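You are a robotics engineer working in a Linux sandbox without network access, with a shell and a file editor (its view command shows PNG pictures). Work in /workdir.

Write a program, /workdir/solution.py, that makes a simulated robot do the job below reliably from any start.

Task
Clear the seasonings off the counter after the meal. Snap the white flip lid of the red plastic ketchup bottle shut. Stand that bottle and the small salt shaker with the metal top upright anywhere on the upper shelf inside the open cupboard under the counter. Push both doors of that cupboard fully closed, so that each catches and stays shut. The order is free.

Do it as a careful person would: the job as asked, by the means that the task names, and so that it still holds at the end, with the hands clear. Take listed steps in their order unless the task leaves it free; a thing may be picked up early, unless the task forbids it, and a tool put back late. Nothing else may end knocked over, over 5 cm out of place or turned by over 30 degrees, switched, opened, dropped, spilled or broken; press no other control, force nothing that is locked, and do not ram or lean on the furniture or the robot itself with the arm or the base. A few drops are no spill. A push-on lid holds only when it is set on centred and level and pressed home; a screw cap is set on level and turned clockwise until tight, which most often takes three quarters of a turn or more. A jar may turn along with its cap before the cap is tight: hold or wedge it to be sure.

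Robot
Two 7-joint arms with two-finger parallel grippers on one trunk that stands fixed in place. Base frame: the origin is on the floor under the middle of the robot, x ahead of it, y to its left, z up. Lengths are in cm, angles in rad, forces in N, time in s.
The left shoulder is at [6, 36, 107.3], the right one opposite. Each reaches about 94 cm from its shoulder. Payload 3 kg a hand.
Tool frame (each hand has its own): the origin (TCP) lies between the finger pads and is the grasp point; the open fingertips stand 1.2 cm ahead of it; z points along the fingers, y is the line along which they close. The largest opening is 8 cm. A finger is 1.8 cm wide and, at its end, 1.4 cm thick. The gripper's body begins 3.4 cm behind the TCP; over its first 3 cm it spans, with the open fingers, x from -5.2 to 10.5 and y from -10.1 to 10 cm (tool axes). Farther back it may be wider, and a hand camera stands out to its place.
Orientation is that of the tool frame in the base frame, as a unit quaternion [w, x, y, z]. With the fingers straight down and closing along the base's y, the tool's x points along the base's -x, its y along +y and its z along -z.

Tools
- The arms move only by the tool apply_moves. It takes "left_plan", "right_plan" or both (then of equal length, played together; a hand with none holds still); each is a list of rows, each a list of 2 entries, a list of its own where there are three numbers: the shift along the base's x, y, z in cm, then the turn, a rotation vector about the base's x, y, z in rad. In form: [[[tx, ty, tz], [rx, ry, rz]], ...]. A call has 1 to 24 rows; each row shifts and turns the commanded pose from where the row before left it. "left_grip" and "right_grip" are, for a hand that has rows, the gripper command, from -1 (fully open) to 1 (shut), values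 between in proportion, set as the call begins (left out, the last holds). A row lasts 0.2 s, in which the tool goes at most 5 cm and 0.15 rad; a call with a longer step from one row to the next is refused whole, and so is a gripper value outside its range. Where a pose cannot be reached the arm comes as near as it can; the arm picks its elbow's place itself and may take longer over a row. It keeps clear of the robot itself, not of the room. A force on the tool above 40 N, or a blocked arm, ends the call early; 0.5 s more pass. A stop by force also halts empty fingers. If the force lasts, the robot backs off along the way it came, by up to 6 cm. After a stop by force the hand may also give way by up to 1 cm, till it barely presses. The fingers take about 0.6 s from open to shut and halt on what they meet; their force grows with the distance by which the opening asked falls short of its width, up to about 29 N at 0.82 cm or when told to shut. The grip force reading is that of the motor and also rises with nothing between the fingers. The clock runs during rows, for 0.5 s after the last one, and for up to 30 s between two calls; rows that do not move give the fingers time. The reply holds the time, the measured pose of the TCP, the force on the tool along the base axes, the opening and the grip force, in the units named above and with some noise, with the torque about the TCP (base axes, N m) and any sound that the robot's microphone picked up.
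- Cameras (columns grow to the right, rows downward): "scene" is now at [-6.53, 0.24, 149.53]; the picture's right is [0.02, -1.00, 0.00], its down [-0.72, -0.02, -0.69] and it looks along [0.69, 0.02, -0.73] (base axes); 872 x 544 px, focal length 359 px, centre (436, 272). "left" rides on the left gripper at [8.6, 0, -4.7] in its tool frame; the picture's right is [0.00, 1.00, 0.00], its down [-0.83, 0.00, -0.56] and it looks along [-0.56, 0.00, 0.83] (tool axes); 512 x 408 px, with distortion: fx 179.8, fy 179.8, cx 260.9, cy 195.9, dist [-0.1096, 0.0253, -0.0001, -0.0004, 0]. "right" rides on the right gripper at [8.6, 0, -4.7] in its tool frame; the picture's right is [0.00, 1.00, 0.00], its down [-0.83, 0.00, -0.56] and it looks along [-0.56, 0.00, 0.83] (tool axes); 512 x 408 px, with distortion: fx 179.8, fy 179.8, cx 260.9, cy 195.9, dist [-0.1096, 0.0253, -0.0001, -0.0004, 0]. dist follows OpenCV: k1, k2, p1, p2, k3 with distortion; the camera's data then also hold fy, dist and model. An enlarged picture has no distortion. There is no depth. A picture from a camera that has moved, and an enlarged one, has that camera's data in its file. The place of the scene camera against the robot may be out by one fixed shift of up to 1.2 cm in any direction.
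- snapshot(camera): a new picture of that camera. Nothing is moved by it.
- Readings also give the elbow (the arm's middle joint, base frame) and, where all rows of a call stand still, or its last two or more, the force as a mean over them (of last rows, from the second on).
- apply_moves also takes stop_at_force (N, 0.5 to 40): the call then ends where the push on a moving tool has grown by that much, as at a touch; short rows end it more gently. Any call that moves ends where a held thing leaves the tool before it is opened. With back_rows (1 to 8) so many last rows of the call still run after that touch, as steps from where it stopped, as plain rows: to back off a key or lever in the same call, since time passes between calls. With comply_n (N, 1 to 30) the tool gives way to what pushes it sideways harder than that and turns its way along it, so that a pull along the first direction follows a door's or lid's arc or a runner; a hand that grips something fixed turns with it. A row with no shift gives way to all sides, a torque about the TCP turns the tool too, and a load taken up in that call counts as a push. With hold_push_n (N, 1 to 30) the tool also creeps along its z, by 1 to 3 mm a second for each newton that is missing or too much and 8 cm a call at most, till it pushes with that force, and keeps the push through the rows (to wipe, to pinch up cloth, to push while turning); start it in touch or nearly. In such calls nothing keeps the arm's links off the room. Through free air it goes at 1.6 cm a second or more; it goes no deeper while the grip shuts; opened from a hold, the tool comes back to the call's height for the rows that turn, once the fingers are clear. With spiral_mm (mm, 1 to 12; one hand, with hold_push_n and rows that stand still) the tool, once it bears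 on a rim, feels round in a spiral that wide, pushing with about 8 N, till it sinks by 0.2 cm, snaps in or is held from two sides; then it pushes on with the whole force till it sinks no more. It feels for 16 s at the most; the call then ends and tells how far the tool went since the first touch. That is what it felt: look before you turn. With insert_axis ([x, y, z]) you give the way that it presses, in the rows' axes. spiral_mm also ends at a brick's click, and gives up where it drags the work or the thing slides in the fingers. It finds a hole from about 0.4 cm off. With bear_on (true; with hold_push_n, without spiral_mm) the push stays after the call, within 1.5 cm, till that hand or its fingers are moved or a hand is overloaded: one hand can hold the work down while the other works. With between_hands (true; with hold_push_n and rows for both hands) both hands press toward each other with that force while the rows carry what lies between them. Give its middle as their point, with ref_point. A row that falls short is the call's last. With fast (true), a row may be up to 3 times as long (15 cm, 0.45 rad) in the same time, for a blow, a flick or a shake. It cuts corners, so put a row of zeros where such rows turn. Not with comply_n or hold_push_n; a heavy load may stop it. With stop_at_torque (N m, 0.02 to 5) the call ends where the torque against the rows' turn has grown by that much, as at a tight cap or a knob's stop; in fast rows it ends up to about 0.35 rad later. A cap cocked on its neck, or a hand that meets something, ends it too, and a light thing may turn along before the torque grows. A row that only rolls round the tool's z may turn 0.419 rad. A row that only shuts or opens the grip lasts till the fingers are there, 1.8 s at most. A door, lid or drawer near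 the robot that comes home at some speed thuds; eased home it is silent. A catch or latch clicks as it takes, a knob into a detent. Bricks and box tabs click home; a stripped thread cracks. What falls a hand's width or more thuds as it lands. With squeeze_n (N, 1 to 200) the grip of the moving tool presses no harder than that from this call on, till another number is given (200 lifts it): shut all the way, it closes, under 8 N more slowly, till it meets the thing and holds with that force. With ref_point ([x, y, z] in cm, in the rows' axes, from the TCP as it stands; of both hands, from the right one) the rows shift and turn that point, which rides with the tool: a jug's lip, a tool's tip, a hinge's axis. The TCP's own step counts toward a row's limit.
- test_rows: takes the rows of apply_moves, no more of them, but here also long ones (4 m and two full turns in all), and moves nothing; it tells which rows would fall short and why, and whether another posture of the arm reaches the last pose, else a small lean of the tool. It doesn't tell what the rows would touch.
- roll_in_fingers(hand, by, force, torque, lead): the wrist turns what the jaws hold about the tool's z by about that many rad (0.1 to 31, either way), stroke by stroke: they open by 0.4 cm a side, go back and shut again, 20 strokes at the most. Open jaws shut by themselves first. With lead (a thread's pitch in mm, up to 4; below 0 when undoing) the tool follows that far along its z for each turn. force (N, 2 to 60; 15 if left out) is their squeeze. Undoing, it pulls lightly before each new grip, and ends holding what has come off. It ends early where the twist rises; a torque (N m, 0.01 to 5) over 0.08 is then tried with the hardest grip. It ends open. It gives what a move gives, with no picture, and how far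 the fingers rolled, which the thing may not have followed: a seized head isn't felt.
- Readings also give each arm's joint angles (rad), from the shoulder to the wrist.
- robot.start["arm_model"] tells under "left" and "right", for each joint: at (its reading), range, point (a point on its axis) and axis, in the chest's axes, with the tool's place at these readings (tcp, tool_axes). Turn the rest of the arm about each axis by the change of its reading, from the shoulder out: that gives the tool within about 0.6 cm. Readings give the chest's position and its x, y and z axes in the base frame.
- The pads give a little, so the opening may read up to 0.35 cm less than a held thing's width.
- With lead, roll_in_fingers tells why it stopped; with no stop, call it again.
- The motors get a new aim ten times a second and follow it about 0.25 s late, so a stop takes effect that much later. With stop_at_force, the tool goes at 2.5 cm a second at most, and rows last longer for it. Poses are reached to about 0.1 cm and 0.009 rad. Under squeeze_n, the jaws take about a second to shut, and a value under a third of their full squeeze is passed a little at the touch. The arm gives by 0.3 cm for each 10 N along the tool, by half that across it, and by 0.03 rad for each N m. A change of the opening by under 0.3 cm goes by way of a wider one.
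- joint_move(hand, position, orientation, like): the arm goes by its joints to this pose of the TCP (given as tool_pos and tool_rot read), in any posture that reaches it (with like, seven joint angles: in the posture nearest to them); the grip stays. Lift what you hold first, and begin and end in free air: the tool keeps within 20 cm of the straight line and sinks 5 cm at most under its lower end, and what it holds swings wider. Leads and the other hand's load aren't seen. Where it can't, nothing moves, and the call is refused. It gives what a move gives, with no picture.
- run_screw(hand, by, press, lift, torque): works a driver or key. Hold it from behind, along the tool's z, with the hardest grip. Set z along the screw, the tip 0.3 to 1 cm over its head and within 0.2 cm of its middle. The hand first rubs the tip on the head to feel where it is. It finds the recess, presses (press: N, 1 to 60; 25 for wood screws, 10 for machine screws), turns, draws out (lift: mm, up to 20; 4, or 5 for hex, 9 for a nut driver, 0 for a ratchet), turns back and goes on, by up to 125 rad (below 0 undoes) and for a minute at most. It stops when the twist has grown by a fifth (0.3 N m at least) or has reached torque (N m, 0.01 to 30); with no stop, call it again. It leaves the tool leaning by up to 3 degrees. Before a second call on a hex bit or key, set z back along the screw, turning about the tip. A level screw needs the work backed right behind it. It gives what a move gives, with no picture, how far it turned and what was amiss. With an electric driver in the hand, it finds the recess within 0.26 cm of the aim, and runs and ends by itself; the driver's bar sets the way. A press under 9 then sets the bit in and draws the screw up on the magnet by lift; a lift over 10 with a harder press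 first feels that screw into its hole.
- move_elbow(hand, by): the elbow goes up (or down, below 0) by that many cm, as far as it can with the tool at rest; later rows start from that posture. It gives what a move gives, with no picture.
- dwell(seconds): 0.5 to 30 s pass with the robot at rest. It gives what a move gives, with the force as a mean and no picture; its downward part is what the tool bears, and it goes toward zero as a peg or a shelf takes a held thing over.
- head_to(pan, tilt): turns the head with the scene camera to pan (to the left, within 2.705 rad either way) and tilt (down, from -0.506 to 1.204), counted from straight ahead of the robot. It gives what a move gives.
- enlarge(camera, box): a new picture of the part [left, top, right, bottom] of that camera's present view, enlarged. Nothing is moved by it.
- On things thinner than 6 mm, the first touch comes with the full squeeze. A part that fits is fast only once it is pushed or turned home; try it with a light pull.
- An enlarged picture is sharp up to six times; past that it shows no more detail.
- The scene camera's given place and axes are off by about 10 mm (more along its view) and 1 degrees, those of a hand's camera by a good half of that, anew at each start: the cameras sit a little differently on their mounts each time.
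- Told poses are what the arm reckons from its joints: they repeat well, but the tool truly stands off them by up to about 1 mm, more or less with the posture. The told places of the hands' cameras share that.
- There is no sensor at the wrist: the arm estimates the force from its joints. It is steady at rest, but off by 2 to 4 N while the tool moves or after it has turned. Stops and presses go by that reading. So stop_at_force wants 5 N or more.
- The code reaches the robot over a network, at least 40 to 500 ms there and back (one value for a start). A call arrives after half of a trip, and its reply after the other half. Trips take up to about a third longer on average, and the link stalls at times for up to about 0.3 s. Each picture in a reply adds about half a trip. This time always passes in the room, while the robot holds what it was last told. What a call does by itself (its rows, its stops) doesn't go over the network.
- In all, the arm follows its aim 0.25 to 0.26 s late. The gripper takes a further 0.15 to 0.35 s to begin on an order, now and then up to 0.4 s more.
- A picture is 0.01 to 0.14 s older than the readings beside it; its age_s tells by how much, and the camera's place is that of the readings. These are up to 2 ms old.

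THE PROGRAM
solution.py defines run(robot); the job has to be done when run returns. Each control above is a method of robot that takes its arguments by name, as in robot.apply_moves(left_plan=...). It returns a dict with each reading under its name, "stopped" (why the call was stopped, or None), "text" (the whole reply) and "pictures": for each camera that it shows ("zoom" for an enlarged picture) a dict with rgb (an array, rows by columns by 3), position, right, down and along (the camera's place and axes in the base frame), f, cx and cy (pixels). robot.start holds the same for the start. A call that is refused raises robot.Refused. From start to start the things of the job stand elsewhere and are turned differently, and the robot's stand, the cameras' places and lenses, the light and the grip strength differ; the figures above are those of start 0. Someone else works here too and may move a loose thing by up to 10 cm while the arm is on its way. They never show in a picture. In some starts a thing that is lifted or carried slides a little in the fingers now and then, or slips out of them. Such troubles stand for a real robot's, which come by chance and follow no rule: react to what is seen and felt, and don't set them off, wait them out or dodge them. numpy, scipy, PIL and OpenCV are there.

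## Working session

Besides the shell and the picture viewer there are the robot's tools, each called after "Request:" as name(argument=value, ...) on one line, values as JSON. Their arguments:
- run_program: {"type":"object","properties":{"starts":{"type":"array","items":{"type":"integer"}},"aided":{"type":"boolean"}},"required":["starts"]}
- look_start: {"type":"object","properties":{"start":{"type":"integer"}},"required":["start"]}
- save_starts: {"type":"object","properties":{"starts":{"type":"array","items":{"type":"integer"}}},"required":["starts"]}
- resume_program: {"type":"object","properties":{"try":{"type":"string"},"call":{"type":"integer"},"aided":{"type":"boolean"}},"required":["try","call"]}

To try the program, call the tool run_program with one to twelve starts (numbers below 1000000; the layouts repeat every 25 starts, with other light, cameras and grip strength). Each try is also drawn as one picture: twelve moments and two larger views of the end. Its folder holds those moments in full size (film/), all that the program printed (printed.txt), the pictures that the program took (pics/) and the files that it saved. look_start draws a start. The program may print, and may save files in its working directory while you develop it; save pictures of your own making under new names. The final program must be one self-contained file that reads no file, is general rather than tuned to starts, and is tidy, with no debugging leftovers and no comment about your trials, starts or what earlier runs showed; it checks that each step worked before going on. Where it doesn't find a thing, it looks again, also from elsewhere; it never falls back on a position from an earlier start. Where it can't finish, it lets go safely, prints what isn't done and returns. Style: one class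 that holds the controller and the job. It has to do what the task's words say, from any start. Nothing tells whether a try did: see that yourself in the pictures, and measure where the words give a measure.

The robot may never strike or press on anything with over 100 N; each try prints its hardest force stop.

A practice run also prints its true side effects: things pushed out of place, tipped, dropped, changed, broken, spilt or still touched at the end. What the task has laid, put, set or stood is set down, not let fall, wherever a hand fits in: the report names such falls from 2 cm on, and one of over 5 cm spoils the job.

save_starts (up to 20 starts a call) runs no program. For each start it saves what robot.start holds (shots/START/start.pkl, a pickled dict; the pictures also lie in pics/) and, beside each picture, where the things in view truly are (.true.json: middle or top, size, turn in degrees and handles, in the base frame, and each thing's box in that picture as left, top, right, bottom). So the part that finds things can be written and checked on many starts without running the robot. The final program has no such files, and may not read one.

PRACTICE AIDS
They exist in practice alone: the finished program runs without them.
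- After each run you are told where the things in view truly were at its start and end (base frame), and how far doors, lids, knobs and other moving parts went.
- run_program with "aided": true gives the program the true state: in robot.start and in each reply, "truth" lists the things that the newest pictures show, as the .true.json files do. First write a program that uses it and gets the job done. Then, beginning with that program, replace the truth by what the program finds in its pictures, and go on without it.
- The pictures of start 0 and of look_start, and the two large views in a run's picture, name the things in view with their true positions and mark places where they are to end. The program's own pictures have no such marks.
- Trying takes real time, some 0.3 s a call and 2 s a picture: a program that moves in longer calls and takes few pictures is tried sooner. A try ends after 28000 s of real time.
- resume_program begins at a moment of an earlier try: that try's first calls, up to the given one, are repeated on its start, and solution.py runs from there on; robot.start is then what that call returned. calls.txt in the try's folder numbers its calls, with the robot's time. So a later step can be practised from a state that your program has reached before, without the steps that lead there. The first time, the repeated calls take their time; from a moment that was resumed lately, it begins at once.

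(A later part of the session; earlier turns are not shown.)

View /tmp/chk.png

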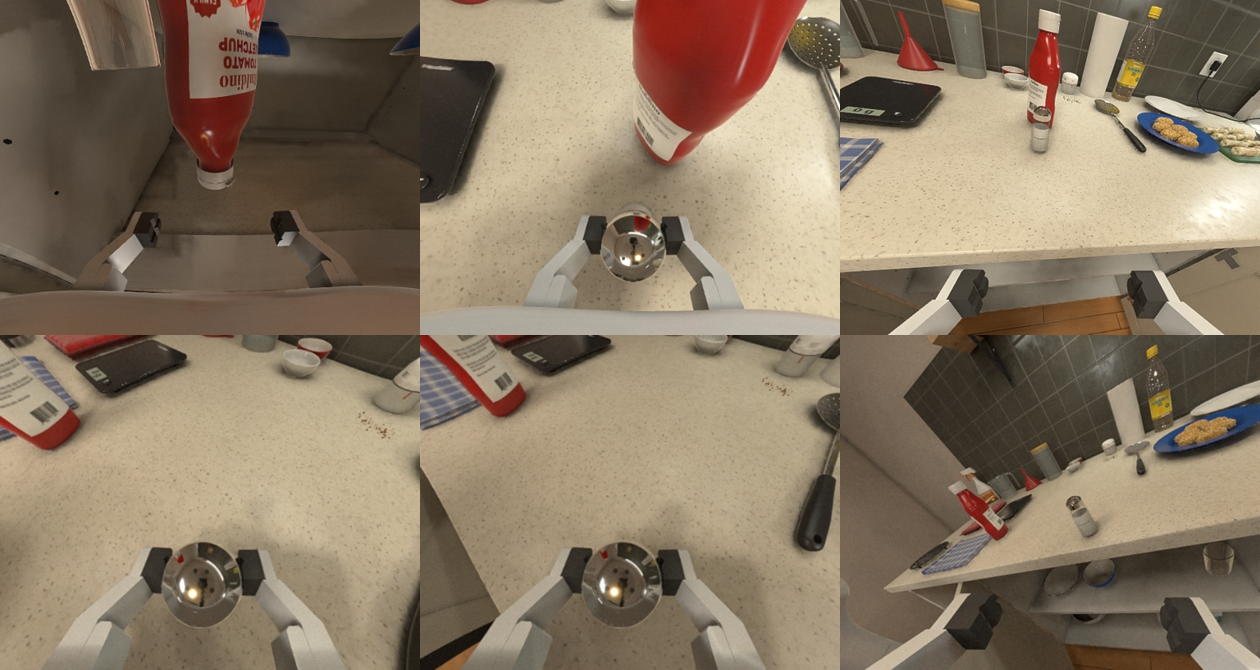

